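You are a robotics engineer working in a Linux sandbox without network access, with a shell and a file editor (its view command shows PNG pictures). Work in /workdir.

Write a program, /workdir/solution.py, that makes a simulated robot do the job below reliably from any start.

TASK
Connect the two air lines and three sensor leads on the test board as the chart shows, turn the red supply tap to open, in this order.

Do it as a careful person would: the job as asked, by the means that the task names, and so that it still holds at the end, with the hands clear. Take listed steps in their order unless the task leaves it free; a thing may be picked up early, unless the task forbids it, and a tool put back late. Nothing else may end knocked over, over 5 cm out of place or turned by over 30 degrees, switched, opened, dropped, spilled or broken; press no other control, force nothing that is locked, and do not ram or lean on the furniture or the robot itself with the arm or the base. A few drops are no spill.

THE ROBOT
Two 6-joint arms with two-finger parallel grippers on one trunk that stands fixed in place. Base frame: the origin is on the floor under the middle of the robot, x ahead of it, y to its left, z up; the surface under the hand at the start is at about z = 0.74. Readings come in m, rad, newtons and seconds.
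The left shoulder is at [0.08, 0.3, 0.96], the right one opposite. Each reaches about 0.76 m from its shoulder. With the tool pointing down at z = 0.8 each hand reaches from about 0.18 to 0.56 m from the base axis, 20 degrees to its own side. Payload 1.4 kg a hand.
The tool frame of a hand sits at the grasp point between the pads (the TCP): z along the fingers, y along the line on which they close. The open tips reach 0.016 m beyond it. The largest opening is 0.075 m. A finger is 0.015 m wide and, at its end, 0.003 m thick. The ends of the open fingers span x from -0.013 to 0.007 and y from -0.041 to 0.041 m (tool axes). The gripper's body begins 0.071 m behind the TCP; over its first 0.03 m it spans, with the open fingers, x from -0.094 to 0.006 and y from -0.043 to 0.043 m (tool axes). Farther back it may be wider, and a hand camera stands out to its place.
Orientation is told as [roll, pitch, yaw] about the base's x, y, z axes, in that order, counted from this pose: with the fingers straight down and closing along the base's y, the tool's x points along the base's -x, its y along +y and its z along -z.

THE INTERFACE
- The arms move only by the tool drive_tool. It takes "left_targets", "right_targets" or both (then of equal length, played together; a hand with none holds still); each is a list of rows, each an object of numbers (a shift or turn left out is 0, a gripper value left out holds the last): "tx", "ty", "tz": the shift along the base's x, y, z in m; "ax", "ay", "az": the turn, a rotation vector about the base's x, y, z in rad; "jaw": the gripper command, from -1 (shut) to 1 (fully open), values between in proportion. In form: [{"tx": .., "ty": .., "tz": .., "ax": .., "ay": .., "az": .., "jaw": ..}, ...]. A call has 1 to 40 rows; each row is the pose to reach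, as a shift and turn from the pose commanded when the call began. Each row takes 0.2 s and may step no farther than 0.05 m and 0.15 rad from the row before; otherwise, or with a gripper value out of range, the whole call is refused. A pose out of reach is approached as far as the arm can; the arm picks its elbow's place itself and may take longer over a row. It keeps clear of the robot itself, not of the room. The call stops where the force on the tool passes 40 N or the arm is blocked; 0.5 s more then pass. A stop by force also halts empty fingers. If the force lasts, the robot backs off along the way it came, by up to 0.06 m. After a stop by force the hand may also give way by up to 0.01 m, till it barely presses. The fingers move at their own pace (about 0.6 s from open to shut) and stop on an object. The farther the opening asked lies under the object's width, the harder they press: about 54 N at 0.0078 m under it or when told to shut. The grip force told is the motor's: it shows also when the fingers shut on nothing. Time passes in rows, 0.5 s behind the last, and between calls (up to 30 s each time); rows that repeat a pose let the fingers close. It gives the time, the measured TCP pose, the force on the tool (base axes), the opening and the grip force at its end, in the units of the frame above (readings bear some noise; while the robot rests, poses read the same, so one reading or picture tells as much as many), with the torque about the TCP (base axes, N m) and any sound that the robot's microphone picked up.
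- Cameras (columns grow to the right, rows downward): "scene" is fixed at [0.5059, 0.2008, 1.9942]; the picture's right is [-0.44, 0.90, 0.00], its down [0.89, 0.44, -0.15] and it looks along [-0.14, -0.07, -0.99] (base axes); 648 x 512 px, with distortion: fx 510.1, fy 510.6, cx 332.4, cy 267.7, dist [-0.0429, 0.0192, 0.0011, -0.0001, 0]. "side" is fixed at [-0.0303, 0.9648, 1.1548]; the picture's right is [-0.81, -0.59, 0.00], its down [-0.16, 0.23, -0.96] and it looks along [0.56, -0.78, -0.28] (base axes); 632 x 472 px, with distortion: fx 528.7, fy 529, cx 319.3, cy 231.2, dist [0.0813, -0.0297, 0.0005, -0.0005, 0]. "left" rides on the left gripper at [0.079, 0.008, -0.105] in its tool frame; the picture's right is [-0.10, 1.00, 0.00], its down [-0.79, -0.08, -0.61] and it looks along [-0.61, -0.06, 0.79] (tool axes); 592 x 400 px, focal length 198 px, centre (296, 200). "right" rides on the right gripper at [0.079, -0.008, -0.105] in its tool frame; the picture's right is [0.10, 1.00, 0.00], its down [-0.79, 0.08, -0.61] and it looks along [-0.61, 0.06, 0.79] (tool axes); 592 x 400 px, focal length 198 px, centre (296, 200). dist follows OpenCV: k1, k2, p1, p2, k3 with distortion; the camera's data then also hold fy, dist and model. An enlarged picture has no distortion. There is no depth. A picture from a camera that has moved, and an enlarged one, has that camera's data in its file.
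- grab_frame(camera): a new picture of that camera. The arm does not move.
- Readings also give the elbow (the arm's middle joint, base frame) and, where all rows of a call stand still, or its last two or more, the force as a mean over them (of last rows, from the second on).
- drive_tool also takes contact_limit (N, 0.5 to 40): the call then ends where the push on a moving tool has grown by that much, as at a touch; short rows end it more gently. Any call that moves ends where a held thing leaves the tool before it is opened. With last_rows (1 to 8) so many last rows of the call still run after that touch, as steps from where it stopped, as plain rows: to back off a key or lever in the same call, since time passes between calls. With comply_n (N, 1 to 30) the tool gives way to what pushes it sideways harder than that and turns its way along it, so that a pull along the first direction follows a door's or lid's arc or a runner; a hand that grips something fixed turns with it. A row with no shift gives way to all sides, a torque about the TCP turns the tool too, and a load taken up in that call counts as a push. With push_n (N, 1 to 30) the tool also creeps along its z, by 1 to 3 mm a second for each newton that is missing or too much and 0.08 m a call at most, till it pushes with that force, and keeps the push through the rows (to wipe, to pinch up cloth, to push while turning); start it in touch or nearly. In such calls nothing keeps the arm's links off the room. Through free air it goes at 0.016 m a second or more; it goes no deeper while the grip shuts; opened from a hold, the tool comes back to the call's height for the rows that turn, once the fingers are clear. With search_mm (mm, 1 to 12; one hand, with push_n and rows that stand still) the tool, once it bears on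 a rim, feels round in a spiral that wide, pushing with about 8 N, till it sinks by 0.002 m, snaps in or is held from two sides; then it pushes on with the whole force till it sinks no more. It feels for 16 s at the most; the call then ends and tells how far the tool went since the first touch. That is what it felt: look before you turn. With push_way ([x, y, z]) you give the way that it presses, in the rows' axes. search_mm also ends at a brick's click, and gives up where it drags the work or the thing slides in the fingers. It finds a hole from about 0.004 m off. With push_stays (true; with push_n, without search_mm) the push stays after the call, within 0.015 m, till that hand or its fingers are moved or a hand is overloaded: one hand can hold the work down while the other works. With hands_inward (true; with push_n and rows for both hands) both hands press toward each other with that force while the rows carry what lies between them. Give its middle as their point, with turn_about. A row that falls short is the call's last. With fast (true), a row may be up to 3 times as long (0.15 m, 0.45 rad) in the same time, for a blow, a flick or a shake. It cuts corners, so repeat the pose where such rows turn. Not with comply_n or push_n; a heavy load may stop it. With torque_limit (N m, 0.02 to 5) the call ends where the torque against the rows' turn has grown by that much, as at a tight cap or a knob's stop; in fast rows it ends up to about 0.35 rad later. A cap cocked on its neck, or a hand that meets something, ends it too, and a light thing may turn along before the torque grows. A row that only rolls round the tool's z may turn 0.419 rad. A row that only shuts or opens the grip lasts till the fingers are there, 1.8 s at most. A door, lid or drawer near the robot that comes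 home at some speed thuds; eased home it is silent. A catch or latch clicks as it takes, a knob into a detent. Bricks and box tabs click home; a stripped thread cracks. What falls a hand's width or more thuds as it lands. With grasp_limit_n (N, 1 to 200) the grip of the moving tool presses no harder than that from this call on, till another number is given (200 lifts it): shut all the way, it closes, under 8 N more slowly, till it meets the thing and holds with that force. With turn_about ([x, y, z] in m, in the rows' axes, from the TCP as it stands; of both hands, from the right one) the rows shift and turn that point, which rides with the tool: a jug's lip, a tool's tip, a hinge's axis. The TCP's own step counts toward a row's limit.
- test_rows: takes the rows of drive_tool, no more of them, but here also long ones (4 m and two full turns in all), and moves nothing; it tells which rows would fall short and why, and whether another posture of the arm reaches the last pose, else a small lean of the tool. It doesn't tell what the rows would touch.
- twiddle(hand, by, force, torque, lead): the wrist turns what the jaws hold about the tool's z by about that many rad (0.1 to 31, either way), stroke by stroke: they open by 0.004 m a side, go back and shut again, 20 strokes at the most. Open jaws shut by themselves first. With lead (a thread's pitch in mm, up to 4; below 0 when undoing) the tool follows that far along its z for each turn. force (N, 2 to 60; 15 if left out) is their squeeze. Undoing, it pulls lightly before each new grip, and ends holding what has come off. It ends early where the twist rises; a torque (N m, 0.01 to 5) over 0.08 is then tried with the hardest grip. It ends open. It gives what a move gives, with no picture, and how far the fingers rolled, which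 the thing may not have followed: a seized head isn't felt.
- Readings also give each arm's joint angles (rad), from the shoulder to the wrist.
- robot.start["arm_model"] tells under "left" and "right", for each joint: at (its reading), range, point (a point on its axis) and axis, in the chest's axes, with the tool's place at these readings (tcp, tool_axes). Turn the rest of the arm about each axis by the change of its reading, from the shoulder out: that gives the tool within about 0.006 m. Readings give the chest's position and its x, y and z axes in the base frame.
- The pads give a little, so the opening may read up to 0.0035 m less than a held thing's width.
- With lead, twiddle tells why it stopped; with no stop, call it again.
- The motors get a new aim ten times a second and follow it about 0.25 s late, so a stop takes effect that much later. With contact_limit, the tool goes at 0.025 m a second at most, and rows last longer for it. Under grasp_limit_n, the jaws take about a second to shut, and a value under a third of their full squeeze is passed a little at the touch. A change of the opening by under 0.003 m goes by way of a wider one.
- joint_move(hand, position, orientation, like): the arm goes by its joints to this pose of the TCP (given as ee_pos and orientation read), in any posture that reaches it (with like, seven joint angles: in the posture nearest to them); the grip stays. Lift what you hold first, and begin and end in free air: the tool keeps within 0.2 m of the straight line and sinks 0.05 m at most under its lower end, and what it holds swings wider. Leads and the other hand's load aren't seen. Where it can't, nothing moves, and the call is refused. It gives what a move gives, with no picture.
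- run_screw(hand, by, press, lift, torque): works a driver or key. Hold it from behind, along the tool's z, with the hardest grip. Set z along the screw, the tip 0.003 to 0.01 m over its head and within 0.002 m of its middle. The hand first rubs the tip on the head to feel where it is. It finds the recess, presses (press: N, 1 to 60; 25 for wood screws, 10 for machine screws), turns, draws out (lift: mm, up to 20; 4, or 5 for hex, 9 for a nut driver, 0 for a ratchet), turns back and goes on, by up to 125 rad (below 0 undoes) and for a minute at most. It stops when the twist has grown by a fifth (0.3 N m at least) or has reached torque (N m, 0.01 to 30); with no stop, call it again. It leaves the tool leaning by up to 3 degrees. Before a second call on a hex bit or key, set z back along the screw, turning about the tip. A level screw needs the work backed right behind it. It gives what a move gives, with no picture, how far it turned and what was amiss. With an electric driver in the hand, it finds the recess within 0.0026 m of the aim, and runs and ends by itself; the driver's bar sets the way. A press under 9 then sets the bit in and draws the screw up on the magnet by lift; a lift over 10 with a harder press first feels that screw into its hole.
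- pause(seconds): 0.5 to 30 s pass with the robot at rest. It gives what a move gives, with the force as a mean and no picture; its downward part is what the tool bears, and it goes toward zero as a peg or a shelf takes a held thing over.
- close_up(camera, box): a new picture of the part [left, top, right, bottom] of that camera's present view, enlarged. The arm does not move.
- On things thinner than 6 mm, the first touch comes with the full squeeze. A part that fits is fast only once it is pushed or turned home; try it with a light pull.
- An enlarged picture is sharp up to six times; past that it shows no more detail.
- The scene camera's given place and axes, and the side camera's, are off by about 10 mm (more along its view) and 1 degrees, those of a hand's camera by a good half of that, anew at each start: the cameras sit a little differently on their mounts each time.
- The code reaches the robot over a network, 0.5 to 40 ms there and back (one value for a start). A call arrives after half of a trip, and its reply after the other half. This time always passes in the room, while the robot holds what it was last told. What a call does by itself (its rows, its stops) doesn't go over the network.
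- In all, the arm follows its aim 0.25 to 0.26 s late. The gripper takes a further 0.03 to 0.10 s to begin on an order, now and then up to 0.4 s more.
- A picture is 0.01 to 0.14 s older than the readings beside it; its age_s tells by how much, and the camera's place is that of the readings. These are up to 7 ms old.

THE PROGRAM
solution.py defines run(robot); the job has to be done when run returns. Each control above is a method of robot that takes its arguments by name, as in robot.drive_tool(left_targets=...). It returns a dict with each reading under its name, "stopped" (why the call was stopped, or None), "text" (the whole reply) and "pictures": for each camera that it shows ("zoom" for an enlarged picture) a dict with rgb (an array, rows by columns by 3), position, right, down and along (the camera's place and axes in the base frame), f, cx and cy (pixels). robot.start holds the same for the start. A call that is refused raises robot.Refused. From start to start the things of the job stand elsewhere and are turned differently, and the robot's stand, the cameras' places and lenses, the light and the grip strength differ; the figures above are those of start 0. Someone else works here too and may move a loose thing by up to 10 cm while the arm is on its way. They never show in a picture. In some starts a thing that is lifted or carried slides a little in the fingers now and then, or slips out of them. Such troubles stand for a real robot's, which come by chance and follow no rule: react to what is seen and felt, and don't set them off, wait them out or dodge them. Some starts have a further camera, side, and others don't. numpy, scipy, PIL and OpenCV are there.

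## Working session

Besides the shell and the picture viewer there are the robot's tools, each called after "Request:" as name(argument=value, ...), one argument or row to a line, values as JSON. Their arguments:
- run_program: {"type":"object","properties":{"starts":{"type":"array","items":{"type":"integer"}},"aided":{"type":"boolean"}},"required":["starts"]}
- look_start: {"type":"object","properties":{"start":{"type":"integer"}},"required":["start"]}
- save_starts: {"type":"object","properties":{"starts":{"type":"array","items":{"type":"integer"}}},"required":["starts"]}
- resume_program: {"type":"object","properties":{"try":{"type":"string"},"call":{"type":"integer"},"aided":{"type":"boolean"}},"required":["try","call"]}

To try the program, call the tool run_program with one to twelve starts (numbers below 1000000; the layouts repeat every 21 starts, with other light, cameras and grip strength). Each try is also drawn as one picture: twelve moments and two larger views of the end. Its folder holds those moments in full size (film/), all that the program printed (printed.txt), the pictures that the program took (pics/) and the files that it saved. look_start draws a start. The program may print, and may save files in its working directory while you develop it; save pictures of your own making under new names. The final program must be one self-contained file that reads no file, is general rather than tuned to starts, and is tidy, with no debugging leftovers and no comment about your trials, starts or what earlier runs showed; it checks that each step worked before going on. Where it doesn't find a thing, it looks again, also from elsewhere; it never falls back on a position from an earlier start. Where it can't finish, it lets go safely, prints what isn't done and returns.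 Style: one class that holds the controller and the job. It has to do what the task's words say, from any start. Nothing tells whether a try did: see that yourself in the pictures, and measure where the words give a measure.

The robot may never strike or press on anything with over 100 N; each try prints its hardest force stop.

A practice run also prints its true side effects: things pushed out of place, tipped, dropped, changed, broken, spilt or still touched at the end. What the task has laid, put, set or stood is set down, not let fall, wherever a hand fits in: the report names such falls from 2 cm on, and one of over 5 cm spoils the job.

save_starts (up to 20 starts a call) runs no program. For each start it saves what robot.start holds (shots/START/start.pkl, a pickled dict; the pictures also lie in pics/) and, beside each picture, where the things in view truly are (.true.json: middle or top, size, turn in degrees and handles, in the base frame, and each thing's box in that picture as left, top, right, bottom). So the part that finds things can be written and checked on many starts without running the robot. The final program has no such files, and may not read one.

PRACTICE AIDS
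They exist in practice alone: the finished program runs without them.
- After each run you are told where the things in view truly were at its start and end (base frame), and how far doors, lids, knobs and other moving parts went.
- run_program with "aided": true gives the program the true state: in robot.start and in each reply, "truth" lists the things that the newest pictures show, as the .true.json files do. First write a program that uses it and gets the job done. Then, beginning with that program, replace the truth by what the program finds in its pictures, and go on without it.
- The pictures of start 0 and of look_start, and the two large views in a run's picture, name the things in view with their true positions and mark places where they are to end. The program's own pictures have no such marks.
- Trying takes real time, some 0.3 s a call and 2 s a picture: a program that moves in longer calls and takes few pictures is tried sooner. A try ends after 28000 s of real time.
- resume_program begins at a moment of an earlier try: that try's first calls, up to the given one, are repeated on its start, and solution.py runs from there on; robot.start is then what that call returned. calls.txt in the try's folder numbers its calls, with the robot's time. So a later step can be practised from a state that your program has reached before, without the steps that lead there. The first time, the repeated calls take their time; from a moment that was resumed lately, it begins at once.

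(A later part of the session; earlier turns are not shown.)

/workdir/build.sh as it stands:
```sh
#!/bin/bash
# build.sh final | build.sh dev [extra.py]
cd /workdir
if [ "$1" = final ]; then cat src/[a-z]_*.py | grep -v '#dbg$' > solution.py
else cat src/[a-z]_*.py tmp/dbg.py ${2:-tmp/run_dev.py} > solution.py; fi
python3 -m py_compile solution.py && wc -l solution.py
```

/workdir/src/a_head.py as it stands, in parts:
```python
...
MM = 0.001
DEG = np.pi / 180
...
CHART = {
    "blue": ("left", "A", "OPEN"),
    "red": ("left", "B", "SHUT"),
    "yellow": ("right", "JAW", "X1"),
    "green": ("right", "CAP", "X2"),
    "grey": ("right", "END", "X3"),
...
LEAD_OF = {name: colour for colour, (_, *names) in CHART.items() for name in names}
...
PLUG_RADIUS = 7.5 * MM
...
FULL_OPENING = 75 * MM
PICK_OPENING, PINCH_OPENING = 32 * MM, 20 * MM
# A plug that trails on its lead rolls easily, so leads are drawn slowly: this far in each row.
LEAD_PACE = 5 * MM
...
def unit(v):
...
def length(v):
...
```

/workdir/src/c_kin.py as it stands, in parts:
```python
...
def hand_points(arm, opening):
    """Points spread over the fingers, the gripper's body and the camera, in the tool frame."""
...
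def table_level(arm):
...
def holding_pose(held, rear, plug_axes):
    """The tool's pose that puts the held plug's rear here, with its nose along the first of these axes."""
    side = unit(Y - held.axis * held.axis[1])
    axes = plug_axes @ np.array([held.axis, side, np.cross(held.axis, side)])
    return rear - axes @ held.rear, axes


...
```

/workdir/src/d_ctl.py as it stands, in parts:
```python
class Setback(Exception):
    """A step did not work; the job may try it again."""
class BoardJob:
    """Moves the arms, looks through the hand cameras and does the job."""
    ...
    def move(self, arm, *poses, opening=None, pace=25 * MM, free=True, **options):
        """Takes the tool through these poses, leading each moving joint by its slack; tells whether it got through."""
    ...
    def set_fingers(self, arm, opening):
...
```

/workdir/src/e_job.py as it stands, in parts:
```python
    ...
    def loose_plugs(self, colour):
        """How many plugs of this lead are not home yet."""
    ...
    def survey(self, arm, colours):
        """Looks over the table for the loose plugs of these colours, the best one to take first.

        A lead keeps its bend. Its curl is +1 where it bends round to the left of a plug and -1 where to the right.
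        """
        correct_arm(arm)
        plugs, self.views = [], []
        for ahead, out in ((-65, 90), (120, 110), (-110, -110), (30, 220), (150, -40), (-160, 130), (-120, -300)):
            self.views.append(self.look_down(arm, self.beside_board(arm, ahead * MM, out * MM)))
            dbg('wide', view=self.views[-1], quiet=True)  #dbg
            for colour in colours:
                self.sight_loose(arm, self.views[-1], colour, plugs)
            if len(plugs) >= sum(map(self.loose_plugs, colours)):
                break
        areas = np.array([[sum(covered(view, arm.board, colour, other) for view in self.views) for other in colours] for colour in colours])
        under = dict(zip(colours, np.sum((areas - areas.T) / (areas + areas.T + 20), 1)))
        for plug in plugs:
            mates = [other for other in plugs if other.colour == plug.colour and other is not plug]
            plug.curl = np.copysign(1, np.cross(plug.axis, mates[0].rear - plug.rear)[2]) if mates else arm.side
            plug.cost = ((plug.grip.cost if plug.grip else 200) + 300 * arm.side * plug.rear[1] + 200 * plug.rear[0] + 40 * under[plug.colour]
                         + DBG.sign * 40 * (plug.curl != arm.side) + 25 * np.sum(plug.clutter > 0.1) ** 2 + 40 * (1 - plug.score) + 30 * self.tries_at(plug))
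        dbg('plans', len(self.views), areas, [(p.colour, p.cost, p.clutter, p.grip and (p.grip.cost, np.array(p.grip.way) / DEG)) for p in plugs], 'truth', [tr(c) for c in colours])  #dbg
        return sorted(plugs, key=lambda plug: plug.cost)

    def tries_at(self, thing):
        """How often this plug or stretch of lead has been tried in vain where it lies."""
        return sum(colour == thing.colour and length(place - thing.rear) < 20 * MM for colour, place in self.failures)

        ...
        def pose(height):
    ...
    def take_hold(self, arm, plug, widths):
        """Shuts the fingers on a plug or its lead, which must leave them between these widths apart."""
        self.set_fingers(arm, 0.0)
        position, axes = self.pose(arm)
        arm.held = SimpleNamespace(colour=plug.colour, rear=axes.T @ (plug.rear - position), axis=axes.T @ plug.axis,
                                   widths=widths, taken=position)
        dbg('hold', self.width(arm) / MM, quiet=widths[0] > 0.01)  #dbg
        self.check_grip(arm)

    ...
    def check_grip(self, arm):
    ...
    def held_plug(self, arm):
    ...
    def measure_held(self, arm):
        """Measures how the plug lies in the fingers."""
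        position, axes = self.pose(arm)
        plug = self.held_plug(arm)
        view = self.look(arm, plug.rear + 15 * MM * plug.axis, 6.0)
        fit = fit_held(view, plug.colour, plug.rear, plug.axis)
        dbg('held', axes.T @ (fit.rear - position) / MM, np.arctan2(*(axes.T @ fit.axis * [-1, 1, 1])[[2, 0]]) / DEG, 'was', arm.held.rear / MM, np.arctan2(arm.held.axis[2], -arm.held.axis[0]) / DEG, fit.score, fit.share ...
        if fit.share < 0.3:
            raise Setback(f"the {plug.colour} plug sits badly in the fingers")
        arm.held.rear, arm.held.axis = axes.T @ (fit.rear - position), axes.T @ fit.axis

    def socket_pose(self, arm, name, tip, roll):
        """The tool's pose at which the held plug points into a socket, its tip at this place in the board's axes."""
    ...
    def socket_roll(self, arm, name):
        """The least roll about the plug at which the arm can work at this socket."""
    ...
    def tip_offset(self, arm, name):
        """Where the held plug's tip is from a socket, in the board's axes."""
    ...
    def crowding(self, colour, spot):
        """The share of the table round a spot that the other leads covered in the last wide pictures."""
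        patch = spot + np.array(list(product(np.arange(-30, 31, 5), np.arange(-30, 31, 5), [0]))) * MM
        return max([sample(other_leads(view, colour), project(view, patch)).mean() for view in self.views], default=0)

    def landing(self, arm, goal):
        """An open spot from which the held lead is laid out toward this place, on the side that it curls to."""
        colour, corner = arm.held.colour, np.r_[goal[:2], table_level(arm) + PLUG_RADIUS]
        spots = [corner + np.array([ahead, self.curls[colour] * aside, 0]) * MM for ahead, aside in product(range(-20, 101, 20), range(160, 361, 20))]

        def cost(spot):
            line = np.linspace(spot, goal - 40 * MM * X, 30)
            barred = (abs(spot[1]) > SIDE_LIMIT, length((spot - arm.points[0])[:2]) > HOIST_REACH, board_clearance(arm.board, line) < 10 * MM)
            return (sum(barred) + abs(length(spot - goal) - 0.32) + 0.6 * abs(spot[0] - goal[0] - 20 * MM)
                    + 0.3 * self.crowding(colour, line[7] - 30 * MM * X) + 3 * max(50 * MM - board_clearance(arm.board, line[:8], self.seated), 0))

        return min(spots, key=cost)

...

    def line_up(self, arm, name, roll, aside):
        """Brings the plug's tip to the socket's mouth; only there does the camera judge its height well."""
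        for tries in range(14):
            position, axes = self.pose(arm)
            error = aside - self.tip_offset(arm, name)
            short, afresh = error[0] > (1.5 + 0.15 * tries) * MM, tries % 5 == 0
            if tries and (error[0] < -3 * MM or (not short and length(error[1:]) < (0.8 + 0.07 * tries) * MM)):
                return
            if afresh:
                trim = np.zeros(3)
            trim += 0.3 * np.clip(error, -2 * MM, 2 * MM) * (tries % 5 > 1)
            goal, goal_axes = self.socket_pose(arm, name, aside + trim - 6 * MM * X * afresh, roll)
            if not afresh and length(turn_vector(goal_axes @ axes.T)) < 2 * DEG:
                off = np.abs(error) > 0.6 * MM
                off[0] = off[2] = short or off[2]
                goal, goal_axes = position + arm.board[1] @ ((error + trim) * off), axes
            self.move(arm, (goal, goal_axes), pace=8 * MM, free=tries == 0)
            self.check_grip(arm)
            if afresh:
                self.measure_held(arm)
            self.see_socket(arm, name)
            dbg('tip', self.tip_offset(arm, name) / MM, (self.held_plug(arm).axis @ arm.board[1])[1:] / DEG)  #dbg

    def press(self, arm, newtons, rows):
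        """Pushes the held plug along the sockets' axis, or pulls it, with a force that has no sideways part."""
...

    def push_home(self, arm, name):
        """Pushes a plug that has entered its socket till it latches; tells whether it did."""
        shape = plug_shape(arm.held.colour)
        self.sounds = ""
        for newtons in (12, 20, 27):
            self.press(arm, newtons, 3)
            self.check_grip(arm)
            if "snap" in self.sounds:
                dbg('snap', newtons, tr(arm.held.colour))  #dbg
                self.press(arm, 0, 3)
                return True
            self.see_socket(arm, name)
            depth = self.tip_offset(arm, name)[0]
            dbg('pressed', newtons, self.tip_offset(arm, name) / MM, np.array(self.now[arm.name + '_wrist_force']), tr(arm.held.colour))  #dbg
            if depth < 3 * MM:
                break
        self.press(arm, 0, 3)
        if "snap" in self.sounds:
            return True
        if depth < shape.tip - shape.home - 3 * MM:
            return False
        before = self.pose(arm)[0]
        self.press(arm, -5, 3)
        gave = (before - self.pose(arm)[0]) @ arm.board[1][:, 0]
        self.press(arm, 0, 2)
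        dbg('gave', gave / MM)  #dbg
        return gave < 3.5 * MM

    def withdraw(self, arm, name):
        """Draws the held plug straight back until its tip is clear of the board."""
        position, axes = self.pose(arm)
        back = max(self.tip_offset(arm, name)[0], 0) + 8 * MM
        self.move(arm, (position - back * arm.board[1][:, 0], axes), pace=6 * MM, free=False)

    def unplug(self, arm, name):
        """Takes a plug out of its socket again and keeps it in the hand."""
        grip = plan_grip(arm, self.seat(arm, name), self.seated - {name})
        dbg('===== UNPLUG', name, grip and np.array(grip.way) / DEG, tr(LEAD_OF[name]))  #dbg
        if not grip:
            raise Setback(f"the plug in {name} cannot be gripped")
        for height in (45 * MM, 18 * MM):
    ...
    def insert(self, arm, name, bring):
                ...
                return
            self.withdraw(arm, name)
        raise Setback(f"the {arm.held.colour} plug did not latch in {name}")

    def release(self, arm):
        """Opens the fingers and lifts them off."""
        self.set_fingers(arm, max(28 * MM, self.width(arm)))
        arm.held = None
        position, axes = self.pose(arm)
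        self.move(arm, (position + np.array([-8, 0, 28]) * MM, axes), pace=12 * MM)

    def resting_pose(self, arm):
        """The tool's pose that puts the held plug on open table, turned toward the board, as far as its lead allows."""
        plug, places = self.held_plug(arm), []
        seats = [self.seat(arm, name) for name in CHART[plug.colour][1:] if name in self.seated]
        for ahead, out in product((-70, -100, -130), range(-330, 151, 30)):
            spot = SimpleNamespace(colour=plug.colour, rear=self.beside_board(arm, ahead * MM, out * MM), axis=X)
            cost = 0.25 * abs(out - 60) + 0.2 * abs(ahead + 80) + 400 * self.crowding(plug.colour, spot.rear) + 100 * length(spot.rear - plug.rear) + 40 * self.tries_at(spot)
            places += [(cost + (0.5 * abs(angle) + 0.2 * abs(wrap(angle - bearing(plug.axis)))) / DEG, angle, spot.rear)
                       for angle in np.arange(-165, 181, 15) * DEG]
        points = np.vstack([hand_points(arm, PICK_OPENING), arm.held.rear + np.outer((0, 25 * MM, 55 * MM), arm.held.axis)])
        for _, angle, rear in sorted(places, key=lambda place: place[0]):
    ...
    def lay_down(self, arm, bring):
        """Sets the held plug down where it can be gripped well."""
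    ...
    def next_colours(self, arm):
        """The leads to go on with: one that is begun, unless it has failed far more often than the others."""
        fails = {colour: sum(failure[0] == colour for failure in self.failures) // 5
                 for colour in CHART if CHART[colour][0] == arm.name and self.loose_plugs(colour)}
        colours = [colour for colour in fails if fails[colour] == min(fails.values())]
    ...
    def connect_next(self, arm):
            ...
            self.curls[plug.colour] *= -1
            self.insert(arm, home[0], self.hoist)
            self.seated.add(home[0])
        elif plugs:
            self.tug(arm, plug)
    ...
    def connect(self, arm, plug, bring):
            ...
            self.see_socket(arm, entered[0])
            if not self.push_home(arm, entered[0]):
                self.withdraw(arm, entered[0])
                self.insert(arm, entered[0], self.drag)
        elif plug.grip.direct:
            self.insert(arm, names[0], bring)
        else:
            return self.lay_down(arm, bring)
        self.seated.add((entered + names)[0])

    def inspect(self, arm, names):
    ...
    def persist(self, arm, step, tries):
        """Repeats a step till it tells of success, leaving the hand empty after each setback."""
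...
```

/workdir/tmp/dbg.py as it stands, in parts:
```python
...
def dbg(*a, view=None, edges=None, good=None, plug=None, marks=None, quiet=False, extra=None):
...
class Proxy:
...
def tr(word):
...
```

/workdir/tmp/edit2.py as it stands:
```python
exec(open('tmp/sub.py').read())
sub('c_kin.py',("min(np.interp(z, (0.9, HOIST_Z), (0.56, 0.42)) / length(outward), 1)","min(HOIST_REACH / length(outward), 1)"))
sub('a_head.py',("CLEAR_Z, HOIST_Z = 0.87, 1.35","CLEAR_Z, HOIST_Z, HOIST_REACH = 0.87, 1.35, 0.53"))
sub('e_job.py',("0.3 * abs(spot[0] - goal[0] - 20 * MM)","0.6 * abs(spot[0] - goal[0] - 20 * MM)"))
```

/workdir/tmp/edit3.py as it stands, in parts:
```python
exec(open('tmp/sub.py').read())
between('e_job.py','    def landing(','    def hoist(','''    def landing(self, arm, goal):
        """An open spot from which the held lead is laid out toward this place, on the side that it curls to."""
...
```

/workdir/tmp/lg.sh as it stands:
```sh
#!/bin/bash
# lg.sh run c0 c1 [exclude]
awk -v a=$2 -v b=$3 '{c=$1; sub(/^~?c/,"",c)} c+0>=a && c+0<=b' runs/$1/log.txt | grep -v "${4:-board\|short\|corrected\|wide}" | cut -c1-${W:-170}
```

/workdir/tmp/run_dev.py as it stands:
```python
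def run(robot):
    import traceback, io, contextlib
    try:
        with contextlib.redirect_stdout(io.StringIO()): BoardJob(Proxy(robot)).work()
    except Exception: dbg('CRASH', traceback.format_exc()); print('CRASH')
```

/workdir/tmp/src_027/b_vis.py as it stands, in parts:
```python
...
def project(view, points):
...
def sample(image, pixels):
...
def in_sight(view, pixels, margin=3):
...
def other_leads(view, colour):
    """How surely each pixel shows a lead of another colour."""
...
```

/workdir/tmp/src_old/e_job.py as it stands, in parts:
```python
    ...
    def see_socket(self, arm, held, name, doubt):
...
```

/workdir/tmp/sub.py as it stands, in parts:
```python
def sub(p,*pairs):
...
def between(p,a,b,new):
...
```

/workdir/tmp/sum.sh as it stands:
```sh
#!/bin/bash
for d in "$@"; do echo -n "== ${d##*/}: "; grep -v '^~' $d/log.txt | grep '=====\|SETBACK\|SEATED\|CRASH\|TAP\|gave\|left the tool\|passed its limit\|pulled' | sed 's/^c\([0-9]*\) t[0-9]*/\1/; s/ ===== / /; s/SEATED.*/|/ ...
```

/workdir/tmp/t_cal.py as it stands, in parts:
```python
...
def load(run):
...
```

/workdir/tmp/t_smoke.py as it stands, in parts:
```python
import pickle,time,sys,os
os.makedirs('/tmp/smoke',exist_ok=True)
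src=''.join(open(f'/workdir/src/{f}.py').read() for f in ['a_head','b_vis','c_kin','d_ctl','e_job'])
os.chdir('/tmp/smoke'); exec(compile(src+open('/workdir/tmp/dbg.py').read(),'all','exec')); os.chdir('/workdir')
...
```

View /workdir/tmp/o.png

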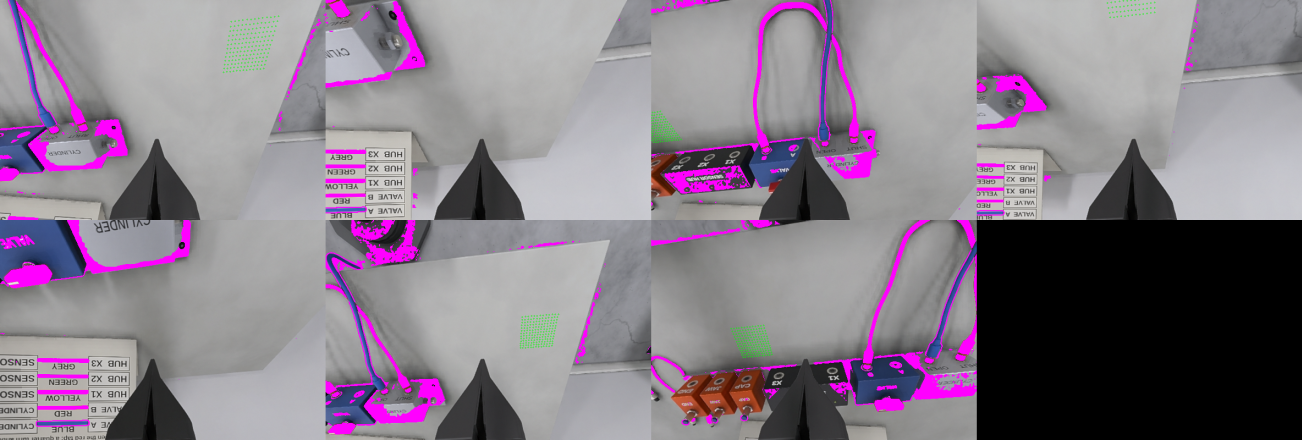

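```bash
cd /workdir && cp -r src tmp/src_028 && cat > tmp/e30.py <<'E'
exec(open('tmp/sub.py').read())
sub('c_kin.py',("side = unit(Y - held.axis * held.axis[1])","side = -np.sign(held.axis[0]) * unit(Y - held.axis * held.axis[1])"))
sub('a_head.py',("PICK_OPENING, PINCH_OPENING = 32 * MM, 20 * MM","PICK_OPENING, PINCH_OPENING, FREEING_OPENING = 32 * MM, 20 * MM, 60 * MM"),
 ("# A plug that trails on","""# A plug's tip starts for the socket from here, and is aimed at these spots in turn; it rises a little as it is pushed.
RUN_IN = np.array([-6, 0, 2]) * MM
MOUTH_SPOTS = np.array([[0, 0, -1.1], [0, 0, -0.3], [0, 0, -2], [0, 1.2, -1.1], [0, -1.2, -1.1], [0, 0, -3.3], [0, 0, 1]]) * MM
# A plug that trails on"""))
sub('e_job.py',("DBG.sign * 40","40"),
 ("""        if fit.share < 0.3:
            raise Setback(f"the {plug.colour} plug sits badly in the fingers")""","""        if fit.share < 0.2:
            raise Setback(f"the {plug.colour} plug sits badly in the fingers")"""),
 ("""        return max([sample(other_leads(view, colour), project(view, patch)).mean() for view in self.views], default=0)""",
  """        shares = [0.0]
        for view in self.views:
            pixels = project(view, patch)
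            shares.append(np.mean(sample(other_leads(view, colour), pixels) * in_sight(view, pixels)))
        return max(shares)"""),
 ("""on the side that it curls to.\"\"\"
        colour, corner = arm.held.colour, np.r_[goal[:2], table_level(arm) + PLUG_RADIUS]
""","""on the side that it curls to.

        The more often the lead has failed, the farther from the table's front edge it is laid.
        \"\"\"
        colour, corner = arm.held.colour, np.r_[goal[:2], table_level(arm) + PLUG_RADIUS]
        best_x = goal[0] + min(50 * self.tries_with(colour) - 30, 140) * MM
"""),
 ("product(range(-20, 101, 20), range(160, 361, 20))","product(range(-20, 141, 20), range(160, 361, 20))"),
 ("0.6 * abs(spot[0] - goal[0] - 20 * MM)","0.6 * abs(spot[0] - best_x)"),
 ("""    def tries_at(self, thing):""","""    def tries_with(self, colour):
        return sum(failure[0] == colour for failure in self.failures)

    def tries_at(self, thing):"""),
 ("""        fails = {colour: sum(failure[0] == colour for failure in self.failures) // 5
                 for colour in CHART if CHART[colour][0] == arm.name and self.loose_plugs(colour)}""",
  """        fails = {colour: self.tries_with(colour) // 5 for colour in CHART if CHART[colour][0] == arm.name and self.loose_plugs(colour)}"""),
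 ("0.25 * abs(out - 60) + 0.2 * abs(ahead + 80) + 400 * self.crowding(plug.colour, spot.rear) + 100 * length(spot.rear - plug.rear) + 40 * self.tries_at(spot)",
  "(0.1 * abs(out - 60) + 0.2 * abs(ahead + 80) + 250 * length(spot.rear - plug.rear)\n                    + 400 * self.crowding(plug.colour, spot.rear) + 40 * self.tries_at(spot))"),
 ("hand_points(arm, PICK_OPENING), arm.held.rear","hand_points(arm, FREEING_OPENING), arm.held.rear"),
 ("""        self.press(arm, 0, 2)

    def let_go""","""        self.press(arm, 0, 2)
        self.set_fingers(arm, FREEING_OPENING)

    def let_go"""),
)
between('e_job.py',"    def line_up(","    def press(",'''    def line_up(self, arm, name, roll, spot):
        """Brings the plug's tip to a spot on the socket's mouth, each time from a little way back and with the last miss taken off the aim."""
        trim = np.zeros(3)
        for tries in range(8):
            self.move(arm, self.socket_pose(arm, name, spot + trim + RUN_IN, roll), pace=8 * MM, free=tries == 0)
            if tries % 4 == 0:
                self.check_grip(arm)
                self.measure_held(arm)
                self.see_socket(arm, name)
            self.move(arm, self.socket_pose(arm, name, spot + trim, roll), pace=8 * MM, free=False)
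            self.see_socket(arm, name)
            error = spot - self.tip_offset(arm, name)
            dbg('tip', self.tip_offset(arm, name) / MM, (self.held_plug(arm).axis @ arm.board[1])[1:] / DEG)  #dbg
            if error[0] < -3 * MM or (error[0] < 3.5 * MM and length(error[1:]) < (0.8 + 0.1 * tries) * MM):
                return
            trim = np.clip(trim + np.clip(error, -3 * MM, 3 * MM) * (0.3, 0.6, 0.6), -4 * MM, 4 * MM)

''')
between('e_job.py',"    def push_home(","    def unplug(",'''    def push_home(self, arm, name):
        """Pushes the held plug till it is heard to latch, or else draws it back; tells whether it latched.

        A plug that has missed stops on the board's face, which shows how far from the camera it is held.
        """
        self.sounds, depth = "", -np.inf
        for newtons in (12, 20, 27, 27, 27):
            self.press(arm, newtons, 3)
            self.check_grip(arm)
            if "snap" in self.sounds:
                dbg('snap', newtons, tr(arm.held.colour))  #dbg
                break
            if newtons > 12:
                self.see_socket(arm, name)
                depth, before = self.tip_offset(arm, name)[0], depth
                dbg('pressed', newtons, self.tip_offset(arm, name) / MM, np.array(self.now[arm.name + '_wrist_force']), tr(arm.held.colour))  #dbg
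                if depth < before + 0.7 * MM:
                    break
        self.press(arm, 0, 3)
        if "snap" in self.sounds:
            return True
        self.withdraw(arm, name)
        if abs(depth) > 5 * MM:
            raise Setback(f"the {arm.held.colour} plug does not go home in this grip")
        sight = arm.held.rear - arm.camera.eye
        arm.held.rear = arm.held.rear - 0.7 * depth * sight / (sight @ arm.held.axis)
        return False

    def withdraw(self, arm, name):
        """Draws the held plug straight back, harder each time, until its tip is clear of the board."""
        position, axes = self.pose(arm)
        way, clear = arm.board[1][:, 0], max(self.tip_offset(arm, name)[0], 0) + 3 * MM
        for pull in clear + np.array([6, 20, 34, 46]) * MM:
            self.move(arm, (position - pull * way, axes), pace=6 * MM, free=False)
            dbg('pulled', pull / MM, (position - self.pose(arm)[0]) / MM, self.sounds[-8:], tr(LEAD_OF[name]), quiet=pull < clear + 10 * MM)  #dbg
            if (position - self.pose(arm)[0]) @ way > clear:
                return self.check_grip(arm)
        self.press(arm, 0, 3)
        raise Setback(f"the plug in {name} does not come out with a light pull")

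''')
between('e_job.py',"""        position, axes = self.pose(arm)
        for pull in (42""","    def release(",'''        self.withdraw(arm, name)
        self.seated.discard(name)

    def insert(self, arm, name, bring):
        """Brings the held plug to its socket in this way and latches it there."""
        roll = self.socket_roll(arm, name)
        bring(arm, *self.socket_pose(arm, name, np.array([-28, 0, 10]) * MM, roll))
        self.see_socket(arm, name, 20 * MM)
        for spot in MOUTH_SPOTS:
            self.line_up(arm, name, roll, spot)
            if self.push_home(arm, name):
                return self.seated.add(name)
        raise Setback(f"the {arm.held.colour} plug did not latch in {name}")

''')
sub('e_job.py',("""            self.insert(arm, home[0], self.hoist)
            self.seated.add(home[0])
""","""            self.insert(arm, home[0], self.hoist)
"""),
("""            if not self.push_home(arm, entered[0]):
                self.withdraw(arm, entered[0])
                self.insert(arm, entered[0], self.drag)
""","""            self.withdraw(arm, entered[0])
            self.insert(arm, entered[0], self.drag)
"""),
("""            return self.lay_down(arm, bring)
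        self.seated.add((entered + names)[0])
""","""            self.lay_down(arm, bring)
"""))
E
python3 tmp/e30.py && sed -i '/^DBG.sign/d' tmp/dbg.py && sed -i 's/ pressed 12\// pressed 20| snap 20\//; s/gave\\|/not go\\|/' tmp/sum.sh && cat tmp/sum.sh | tail -1 | cut -c400- ; ls tmp/run_*.py; ./build.sh dev
```

```text
\)\.[0-9]*/] \1/' | cut -c1-110 | tr '\n' ';' ; echo -n " presses:"; grep -v '^~' $d/log.txt | awk '/=====/{printf "%s ", n; n=0} / pressed 20| snap 20/{n++} END{print n}'; done
tmp/run_dev.py
1739 solution.py
```

```bash
cd /workdir && cat > tmp/mk_resume.py <<'E'
import sys
arm,missing,curls=sys.argv[1],sys.argv[2].split(','),sys.argv[3]
open('tmp/run_resume.py','w').write(f'''
def run(robot):
    import traceback, io, contextlib
    try:
        with contextlib.redirect_stdout(io.StringIO()):
            p = Proxy(robot)
            p.start = dict(robot.start)
            p.start['pictures'] = {{h: robot.grab_frame(camera=h)['pictures'][h] for h in ('left', 'right')}}
            if 'arm_model' not in p.start: dbg('NO MODEL')
            j = BoardJob(p); arm = j.arms['{arm}']
            j.seated = {{n for n in SOCKETS if (CHART[LEAD_OF[n]][0] == 'left' or '{arm}' == 'right')}} - set({missing})
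            j.curls = {{c: {curls} for c in CHART}}
            j.persist(arm, j.connect_leads, {sys.argv[4] if len(sys.argv)>4 else 6})
            dbg('SEATED', sorted(j.seated))
    except Exception: dbg('CRASH', traceback.format_exc()); print('CRASH')
''')
E
grep -n '=====' runs/028_start11/log.txt | tail -2; grep -n '=====' runs/028_start10/log.txt | sed -n 3,4p;  grep -n '=====' runs/028_start12/log.txt | tail -2; grep 'snap 2\|corrected' runs/028_start11/log.txt | tail -3 | cut -c1-60;  grep 'snap 2\|corrected' runs/028_start12/log.txt | tail -3 | cut -c1-60; grep 'snap 2\|corrected' runs/028_start10/log.txt | sed -n 10,14p | cut -c1-60; head -c 600 runs/027_start4/log.txt; ls tmp/*.py | tr '\n' ' '
```

```text
407:c486 t758 ===== grey X3 [339 27 749] 53 [0.45 0.79] inward drag 
422:c507 t788 ===== grey X3 [347 25 744] 64.4 [0.00 0.67] inward drag 
83:c102 t170 ===== red SHUT [597 510 749] 29.8 [0.00 0.00] inward hoist 
125:c153 t262 ===== red B [294 128 750] -54 [0.00 0.00] inward drag 
281:c343 t594 ===== grey END [614 -603 747] -25.8 [0.00 0.00] inward hoist 
330:c397 t693 ===== grey X3 [320 -15 747] 67.5 [0.00 0.66] inward drag 
c460 t724 snap 20 ((334 33 758 163) (433 -202 783 0))
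~c463 t728 corrected 16 [-0.0 0.2 -0.2 -2.4 3.0 3.5 -0.0 -0.
~c497 t772 corrected 16 [-0.0 0.2 -0.2 -2.4 3.0 3.5 -0.0 -0.
~c337 t584 corrected 15 [-0.0 -0.0 -0.4 -2.5 0.3 2.9 0.3 -0.
c383 t672 snap 27 ((310 -13 753 80) (433 -252 783 -1))
~c386 t677 corrected 17 [-0.0 0.0 -0.4 -2.4 0.4 3.1 0.2 -0.6
c90 t155 snap 20 ((436 249 782 0) (436 191 782 1))
~c93 t159 corrected 11 [-0.0 -0.3 0.2 1.8 -0.8 -2.3 0.1 -1.1
c138 t242 snap 20 ((436 301 782 1) (316 116 748 -55))
~c141 t247 corrected 13 [0.0 -0.3 0.2 1.8 -0.8 -2.2 0.1 -1.1
c278 t395 corrected 1 [-0.00 -0.06 -0.01 1.12 1.02 -0.37 0.8
0 68.6 [(393, 518, 1223, 16), (346, 473, 817, 26)]
6 70.4 [(394, 487, 1185, 14), (341, 453, 783, 26)]
12 72.2 [(393, 452, 1153, 11), (332, 424, 770, 33)]
18 73.9 [(393, 420, 1119, 9), (328, 416, 769, 52)]
24 75.7 [(394, 386, 1083, 6), (331, 399, 766, 88)]
30 77.5 [(397, 352, 1047, 3), (335, 389, 763, 108)]
36 79.5 [(394, 317, 1010, 0), (342, 369, 758, 133)]
42 81.3 [(392, 283, 976, 177), (385, 341, 753, 156)]
48 83.1 [(392, 250, 942, 174), (386, 328, 751, 177)]
54 84.9 [(390, 239, 904, 175), (386, 322, 749, 31)]
60 86.7 [(389, 240, 864, 178), (382, 309, 748, 42)]
66 88.5 [(390, 240, 830, 179),tmp/an1.py tmp/an2.py tmp/an3.py tmp/an4.py tmp/an5.py tmp/b_vis_old.py tmp/ba.py tmp/base.py tmp/carries.py tmp/dbg.py tmp/e.py tmp/e1.py tmp/e30.py tmp/edit1.py tmp/edit2.py tmp/edit3.py tmp/kin.py tmp/land.py tmp/mk_replay.py tmp/mk_resume.py tmp/mkds.py tmp/mont.py tmp/mp.py tmp/presses.py tmp/raw.py tmp/recon.py tmp/run_dev.py tmp/sub.py tmp/t1.py tmp/t2.py tmp/t_b2.py tmp/t_board.py tmp/t_cal.py tmp/t_cal2.py tmp/t_cal3.py tmp/t_cam.py tmp/t_clut.py tmp/t_crowd.py tmp/t_depth.py tmp/t_dims.py tmp/t_dims2.py tmp/t_dyn.py tmp/t_env.py tmp/t_find.py tmp/t_fr.py tmp/t_free.py tmp/t_high.py tmp/t_hue.py tmp/t_kin.py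 tmp/t_kin2.py tmp/t_los.py tmp/t_lost.py tmp/t_lost2.py tmp/t_mask.py tmp/t_noise.py tmp/t_plug.py tmp/t_reach.py tmp/t_screw.py tmp/t_show.py tmp/t_smoke.py tmp/t_stand.py tmp/t_stiff.py tmp/t_stiff2.py tmp/t_stiff3.py tmp/t_surv.py tmp/t_tap.py tmp/t_tips.py tmp/t_top.py tmp/t_trace.py tmp/t_tw.py tmp/tiperr.py tmp/top.py tmp/truth.py tmp/v.py tmp/x1.py tmp/x_carry.py tmp/x_dyn.py tmp/x_id.py tmp/x_search.py 
```

```bash
cd /workdir && sed -n 1,22p tmp/x_search.py | cut -c1-200
```

```text
def run(robot):
    j = BoardJob(Proxy(robot))
    for hand, colour, name in (('left','blue','OPEN'),('right','yellow','X1')):
        arm = j.arms[hand]
        j.calibrate(arm); j.find_board(arm)
        plugs = j.search(arm, colour, 2)
        plug = min(plugs, key=lambda p: arm.side*p.rear[1]); _, pitch, roll = plan_grip(arm, plug)
        try: held = j.pick(arm, plug, pitch, roll)
        except Setback as e: dbg('FAIL', e); continue
        j.carry(arm, held, name, 0); j.see_socket(arm, held, name, 20*MM)
        first = True
        for off in ((3,0),(0,3),(-3,0),(0,-3),(3,3),(-3,-3)):
            position, axes = j.socket_pose(arm, held, name, 4*MM, 0)
            j.settle(arm, position + np.r_[0,off]*MM, axes, 1*MM, 2)
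            if first: j.measure_held(arm, held); first = False
            j.report(arm, held, name, f'before {off}')
            j.sounds=''
            j.now = j.robot.drive_tool(**{f'{hand}_targets': [{}]*3}, push_n=8, search_mm=5, push_way=arm.board[1][:,0].tolist())
            j.report(arm, held, name, 'searched')
            if j.now.get('heard'): break
            j.now = j.robot.drive_tool(**{f'{hand}_targets': [{'tx':-0.02},{'tx':-0.04}]}, contact_limit=0.5)
            j.report(arm, held, name, 'resync')
```

```bash
cd /workdir && python3 - <<'E'
s=open('tmp/mk_resume.py').read()
s=s.replace("arm,missing,curls=sys.argv[1],sys.argv[2].split(','),sys.argv[3]","import pickle\nst=pickle.load(open(f'shots/{sys.argv.pop(1)}/start.pkl','rb')); keep={k:st[k] for k in ('arm_model','chest position','chest axes')}\narm,missing,curls=sys.argv[1],sys.argv[2].split(','),sys.argv[3]")
s=s.replace("p.start = dict(robot.start)","p.start = {{**{keep!r}, **robot.start}}")
open('tmp/mk_resume.py','w').write(s)
E
python3 tmp/mk_resume.py 10 left B -1 5 && ./build.sh dev tmp/run_resume.py
```

```text
1749 solution.py
```

Request:
resume_program(
  try="028_start10",
  call=141,
  aided=true,
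)

```text
start 10: the program ran to its end; ended at 339 s after 67 calls; force stops 0; side effects: none; picture: runs/030_start10/film.png
truly, at the start (base frame, m): blue air line middle [0.479, 0.402, 0.746]; blue air plug middle [0.603, 0.414, 0.748], turned -96.0 degrees; blue air plug middle [0.593, 0.352, 0.747], turned -101.0 degrees; red air line middle [0.525, 0.436, 0.744]; red air plug middle [0.617, 0.518, 0.747], turned -60.0 degrees; red air plug middle [0.642, 0.474, 0.747], turned -60.0 degrees; yellow sensor lead middle [0.291, -0.221, 0.743]; yellow sensor plug middle [0.407, -0.258, 0.747], turned -120.0 degrees; yellow sensor plug middle [0.382, -0.301, 0.747], turned -120.0 degrees; green sensor lead middle [0.422, -0.409, 0.743]; green sensor plug middle [0.533, -0.358, 0.747], turned -77.0 degrees; green sensor plug middle [0.543, -0.407, 0.747], turned -77.0 degrees; grey sensor lead middle [0.352, -0.449, 0.745]; grey sensor plug middle [0.467, -0.413, 0.747], turned -83.0 degrees; grey sensor plug middle [0.472, -0.461, 0.747], turned -84.0 degrees; red supply tap middle [0.494, 0.165, 0.834], turned to 0.0 degrees (shut 0.0, open 90.0)
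truly, at the end (base frame, m): blue air line middle [0.317, 0.221, 0.763]; blue air plug middle [0.436, 0.249, 0.782], turned -90.0 degrees; blue air plug middle [0.436, 0.191, 0.782], turned -90.0 degrees; red air line middle [0.32, 0.221, 0.767]; red air plug middle [0.436, 0.301, 0.782], turned -90.0 degrees; red air plug middle [0.436, 0.139, 0.782], turned -90.0 degrees; yellow sensor lead middle [0.291, -0.221, 0.743]; yellow sensor plug middle [0.407, -0.258, 0.747], turned -120.0 degrees; yellow sensor plug middle [0.382, -0.301, 0.747], turned -120.0 degrees; green sensor lead middle [0.422, -0.409, 0.743]; green sensor plug middle [0.533, -0.358, 0.747], turned -77.0 degrees; green sensor plug middle [0.543, -0.407, 0.747], turned -77.0 degrees; grey sensor lead middle [0.352, -0.449, 0.745]; grey sensor plug middle [0.467, -0.413, 0.747], turned -83.0 degrees; grey sensor plug middle [0.472, -0.461, 0.747], turned -84.0 degrees; red supply tap middle [0.494, 0.165, 0.834], turned to 0.0 degrees (shut 0.0, open 90.0)
truly, parts that move: red supply tap turns from 0 (shut) to 90 (open) degrees: 0 at the start, 0 to 0 on the way, 0 at the end
```

```bash
cd /workdir && W=170 tmp/lg.sh 030_start10 20 200 'short\|wide\|board\|corrected\|found'
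```

```text
c34 t290 plans 3 [0.00] ((red 98 [0.00 0.00] (0 [28.0 0.0 0.0]))) truth (((436 301 782 1) (316 116 748 -55)))
c36 t295<13> sight [292 128 752] -53.6 -2 1 clutter [0.00 0.00]
c36 t295 ===== red B [292 128 752] -53.6 [0.00 0.00] inward drag 
~c38 t297<14> sight [292 129 753] -53.8 -2.44 0.901 clutter [0.00 0.00]
c40 t299<15> grip miss [-1.43 0.87 -0.59] -2.27 0.794 753 [0.8 -0.3 2.5]
~c41 t300 hold 13.4
c41 t300 lane 0 1 0.5
c43 t315 carried ((436 301 782 0) (397 142 791 -1))
c46 t317<17> held [6.7 -0.3 9.4] 27.4 was [6.6 -0.0 9.3] 27.7 0.281 0.929 13.4
c49 t319 tip [-1.2 0.5 -1.5] [0.22 -0.24]
c51 t323 TEXT (stopped in row 4 (left hand): the arm was blocked)
~c51 t323 SOUND heard snap
c51 t323 snap 20 ((436 301 782 0) (436 139 782 0))
c56 t329<21> home B [-0.83 0.01 -0.71] 1 0.841
c59 t332<23> home A [0.1 -0.0 -2.2] 0.705 0.932
c62 t336<25> home OPEN [0.8 -0.4 -2.6] 1 0.886
c65 t339<27> home SHUT [1.2 -0.4 -2.9] 1 0.955
c65 t339 SEATED (A B OPEN SHUT)
```

```bash
cd /workdir && python3 tmp/mk_resume.py 12 right X3 1 6 && ./build.sh dev tmp/run_resume.py
```

```text
1749 solution.py
```

Request:
resume_program(
  try="028_start12",
  call=386,
  aided=true,
)

```text
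start 12: the program ran to its end; ended at 787 s after 81 calls; force stops 0; side effects: none; picture: runs/031_start12/film.png
truly, at the start (base frame, m): blue air line middle [0.52, 0.339, 0.748]; blue air plug middle [0.61, 0.286, 0.747], turned -110.0 degrees; blue air plug middle [0.594, 0.239, 0.747], turned -110.0 degrees; red air line middle [0.519, 0.372, 0.744]; red air plug middle [0.632, 0.423, 0.747], turned -77.0 degrees; red air plug middle [0.643, 0.374, 0.747], turned -77.0 degrees; yellow sensor lead middle [0.469, -0.39, 0.743]; yellow sensor plug middle [0.586, -0.366, 0.747], turned -85.0 degrees; yellow sensor plug middle [0.59, -0.416, 0.747], turned -85.0 degrees; green sensor lead middle [0.379, -0.44, 0.743]; green sensor plug middle [0.5, -0.434, 0.747], turned -99.0 degrees; green sensor plug middle [0.492, -0.483, 0.747], turned -99.0 degrees; grey sensor lead middle [0.518, -0.538, 0.743]; grey sensor plug middle [0.637, -0.562, 0.747], turned -116.0 degrees; grey sensor plug middle [0.616, -0.607, 0.747], turned -116.0 degrees; red supply tap middle [0.494, 0.115, 0.834], turned to 0.0 degrees (shut 0.0, open 90.0)
truly, at the end (base frame, m): blue air line middle [0.332, 0.21, 0.764]; blue air plug middle [0.436, 0.199, 0.782], turned -90.0 degrees; blue air plug middle [0.436, 0.141, 0.782], turned -89.0 degrees; red air line middle [0.321, 0.171, 0.764]; red air plug middle [0.436, 0.251, 0.782], turned -90.0 degrees; red air plug middle [0.436, 0.089, 0.782], turned -90.0 degrees; yellow sensor lead middle [0.329, -0.083, 0.761]; yellow sensor plug middle [0.433, 0.026, 0.782], turned -89.0 degrees; yellow sensor plug middle [0.433, -0.196, 0.782], turned -90.0 degrees; green sensor lead middle [0.318, -0.084,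 0.761]; green sensor plug middle [0.433, -0.025, 0.782], turned -90.0 degrees; green sensor plug middle [0.433, -0.14, 0.782], turned -90.0 degrees; grey sensor lead middle [0.322, -0.166, 0.766]; grey sensor plug middle [0.433, -0.076, 0.783], turned -89.0 degrees; grey sensor plug middle [0.433, -0.252, 0.782], turned -91.0 degrees; red supply tap middle [0.494, 0.115, 0.834], turned to 0.0 degrees (shut 0.0, open 90.0)
truly, parts that move: red supply tap turns from 0 (shut) to 90 (open) degrees: 0 at the start, 0 to 0 on the way, 0 at the end
```

```bash
cd /workdir && W=170 tmp/lg.sh 031_start12 20 300 'short\|wide\|board\|corrected\|found\|home'
```

```text
c35 t720 plans 3 [0.00] ((grey 110 [0.00 0.51] (0 [28.0 0.0 0.0]))) truth (((310 -13 753 80) (433 -252 783 -1)))
c37 t726<12> sight [321 -18 751] 69.6 -1.44 0.824 clutter [0.00 0.67]
c37 t726 ===== grey X3 [321 -18 751] 69.6 [0.00 0.67] inward drag 
~c39 t728<13> sight [319 -14 751] 67.9 -3.93 0.734 clutter [0.00 0.74]
~c41 t730<14> sight [319 -19 754] 69.7 -6.16 0.901 clutter [0.00 0.62]
c43 t732<15> grip miss [3.2 1.3 4.1] -3.78 0.858 751 [0.1 0.2 2.2]
c45 t734<16> grip miss [2.6 0.8 2.2] -3 0.876 751 [0.0 0.0 2.4]
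~c46 t736 hold 13.6
c46 t736 lane 8 1 0
c48 t751 carried ((394 -76 793 3) (433 -252 782 -1))
c51 t754<18> held [12.5 0.4 8.9] 27.6 was [13.1 -0.0 9.4] 28.1 0.563 0.619 13.6
c54 t755 tip [-1.26 0.17 -0.91] [-0.17 -0.27]
c56 t758 TEXT (stopped in row 4 (right hand): the arm was blocked)
c57 t758 pressed 20 [8.6 0.2 1.2] [-1.3 -1.1 2.2] ((430 -76 784 2) (433 -252 782 -1))
c58 t761 TEXT (stopped in row 7 (right hand): the arm was blocked)
~c58 t761 SOUND heard snap
c58 t761 snap 27 ((433 -76 784 2) (433 -252 782 -1))
c79 t787 SEATED (A B CAP END JAW OPEN SHUT X1 X2 X3)
```

```bash
cd /workdir && ./build.sh dev
```

```text
1739 solution.py
```

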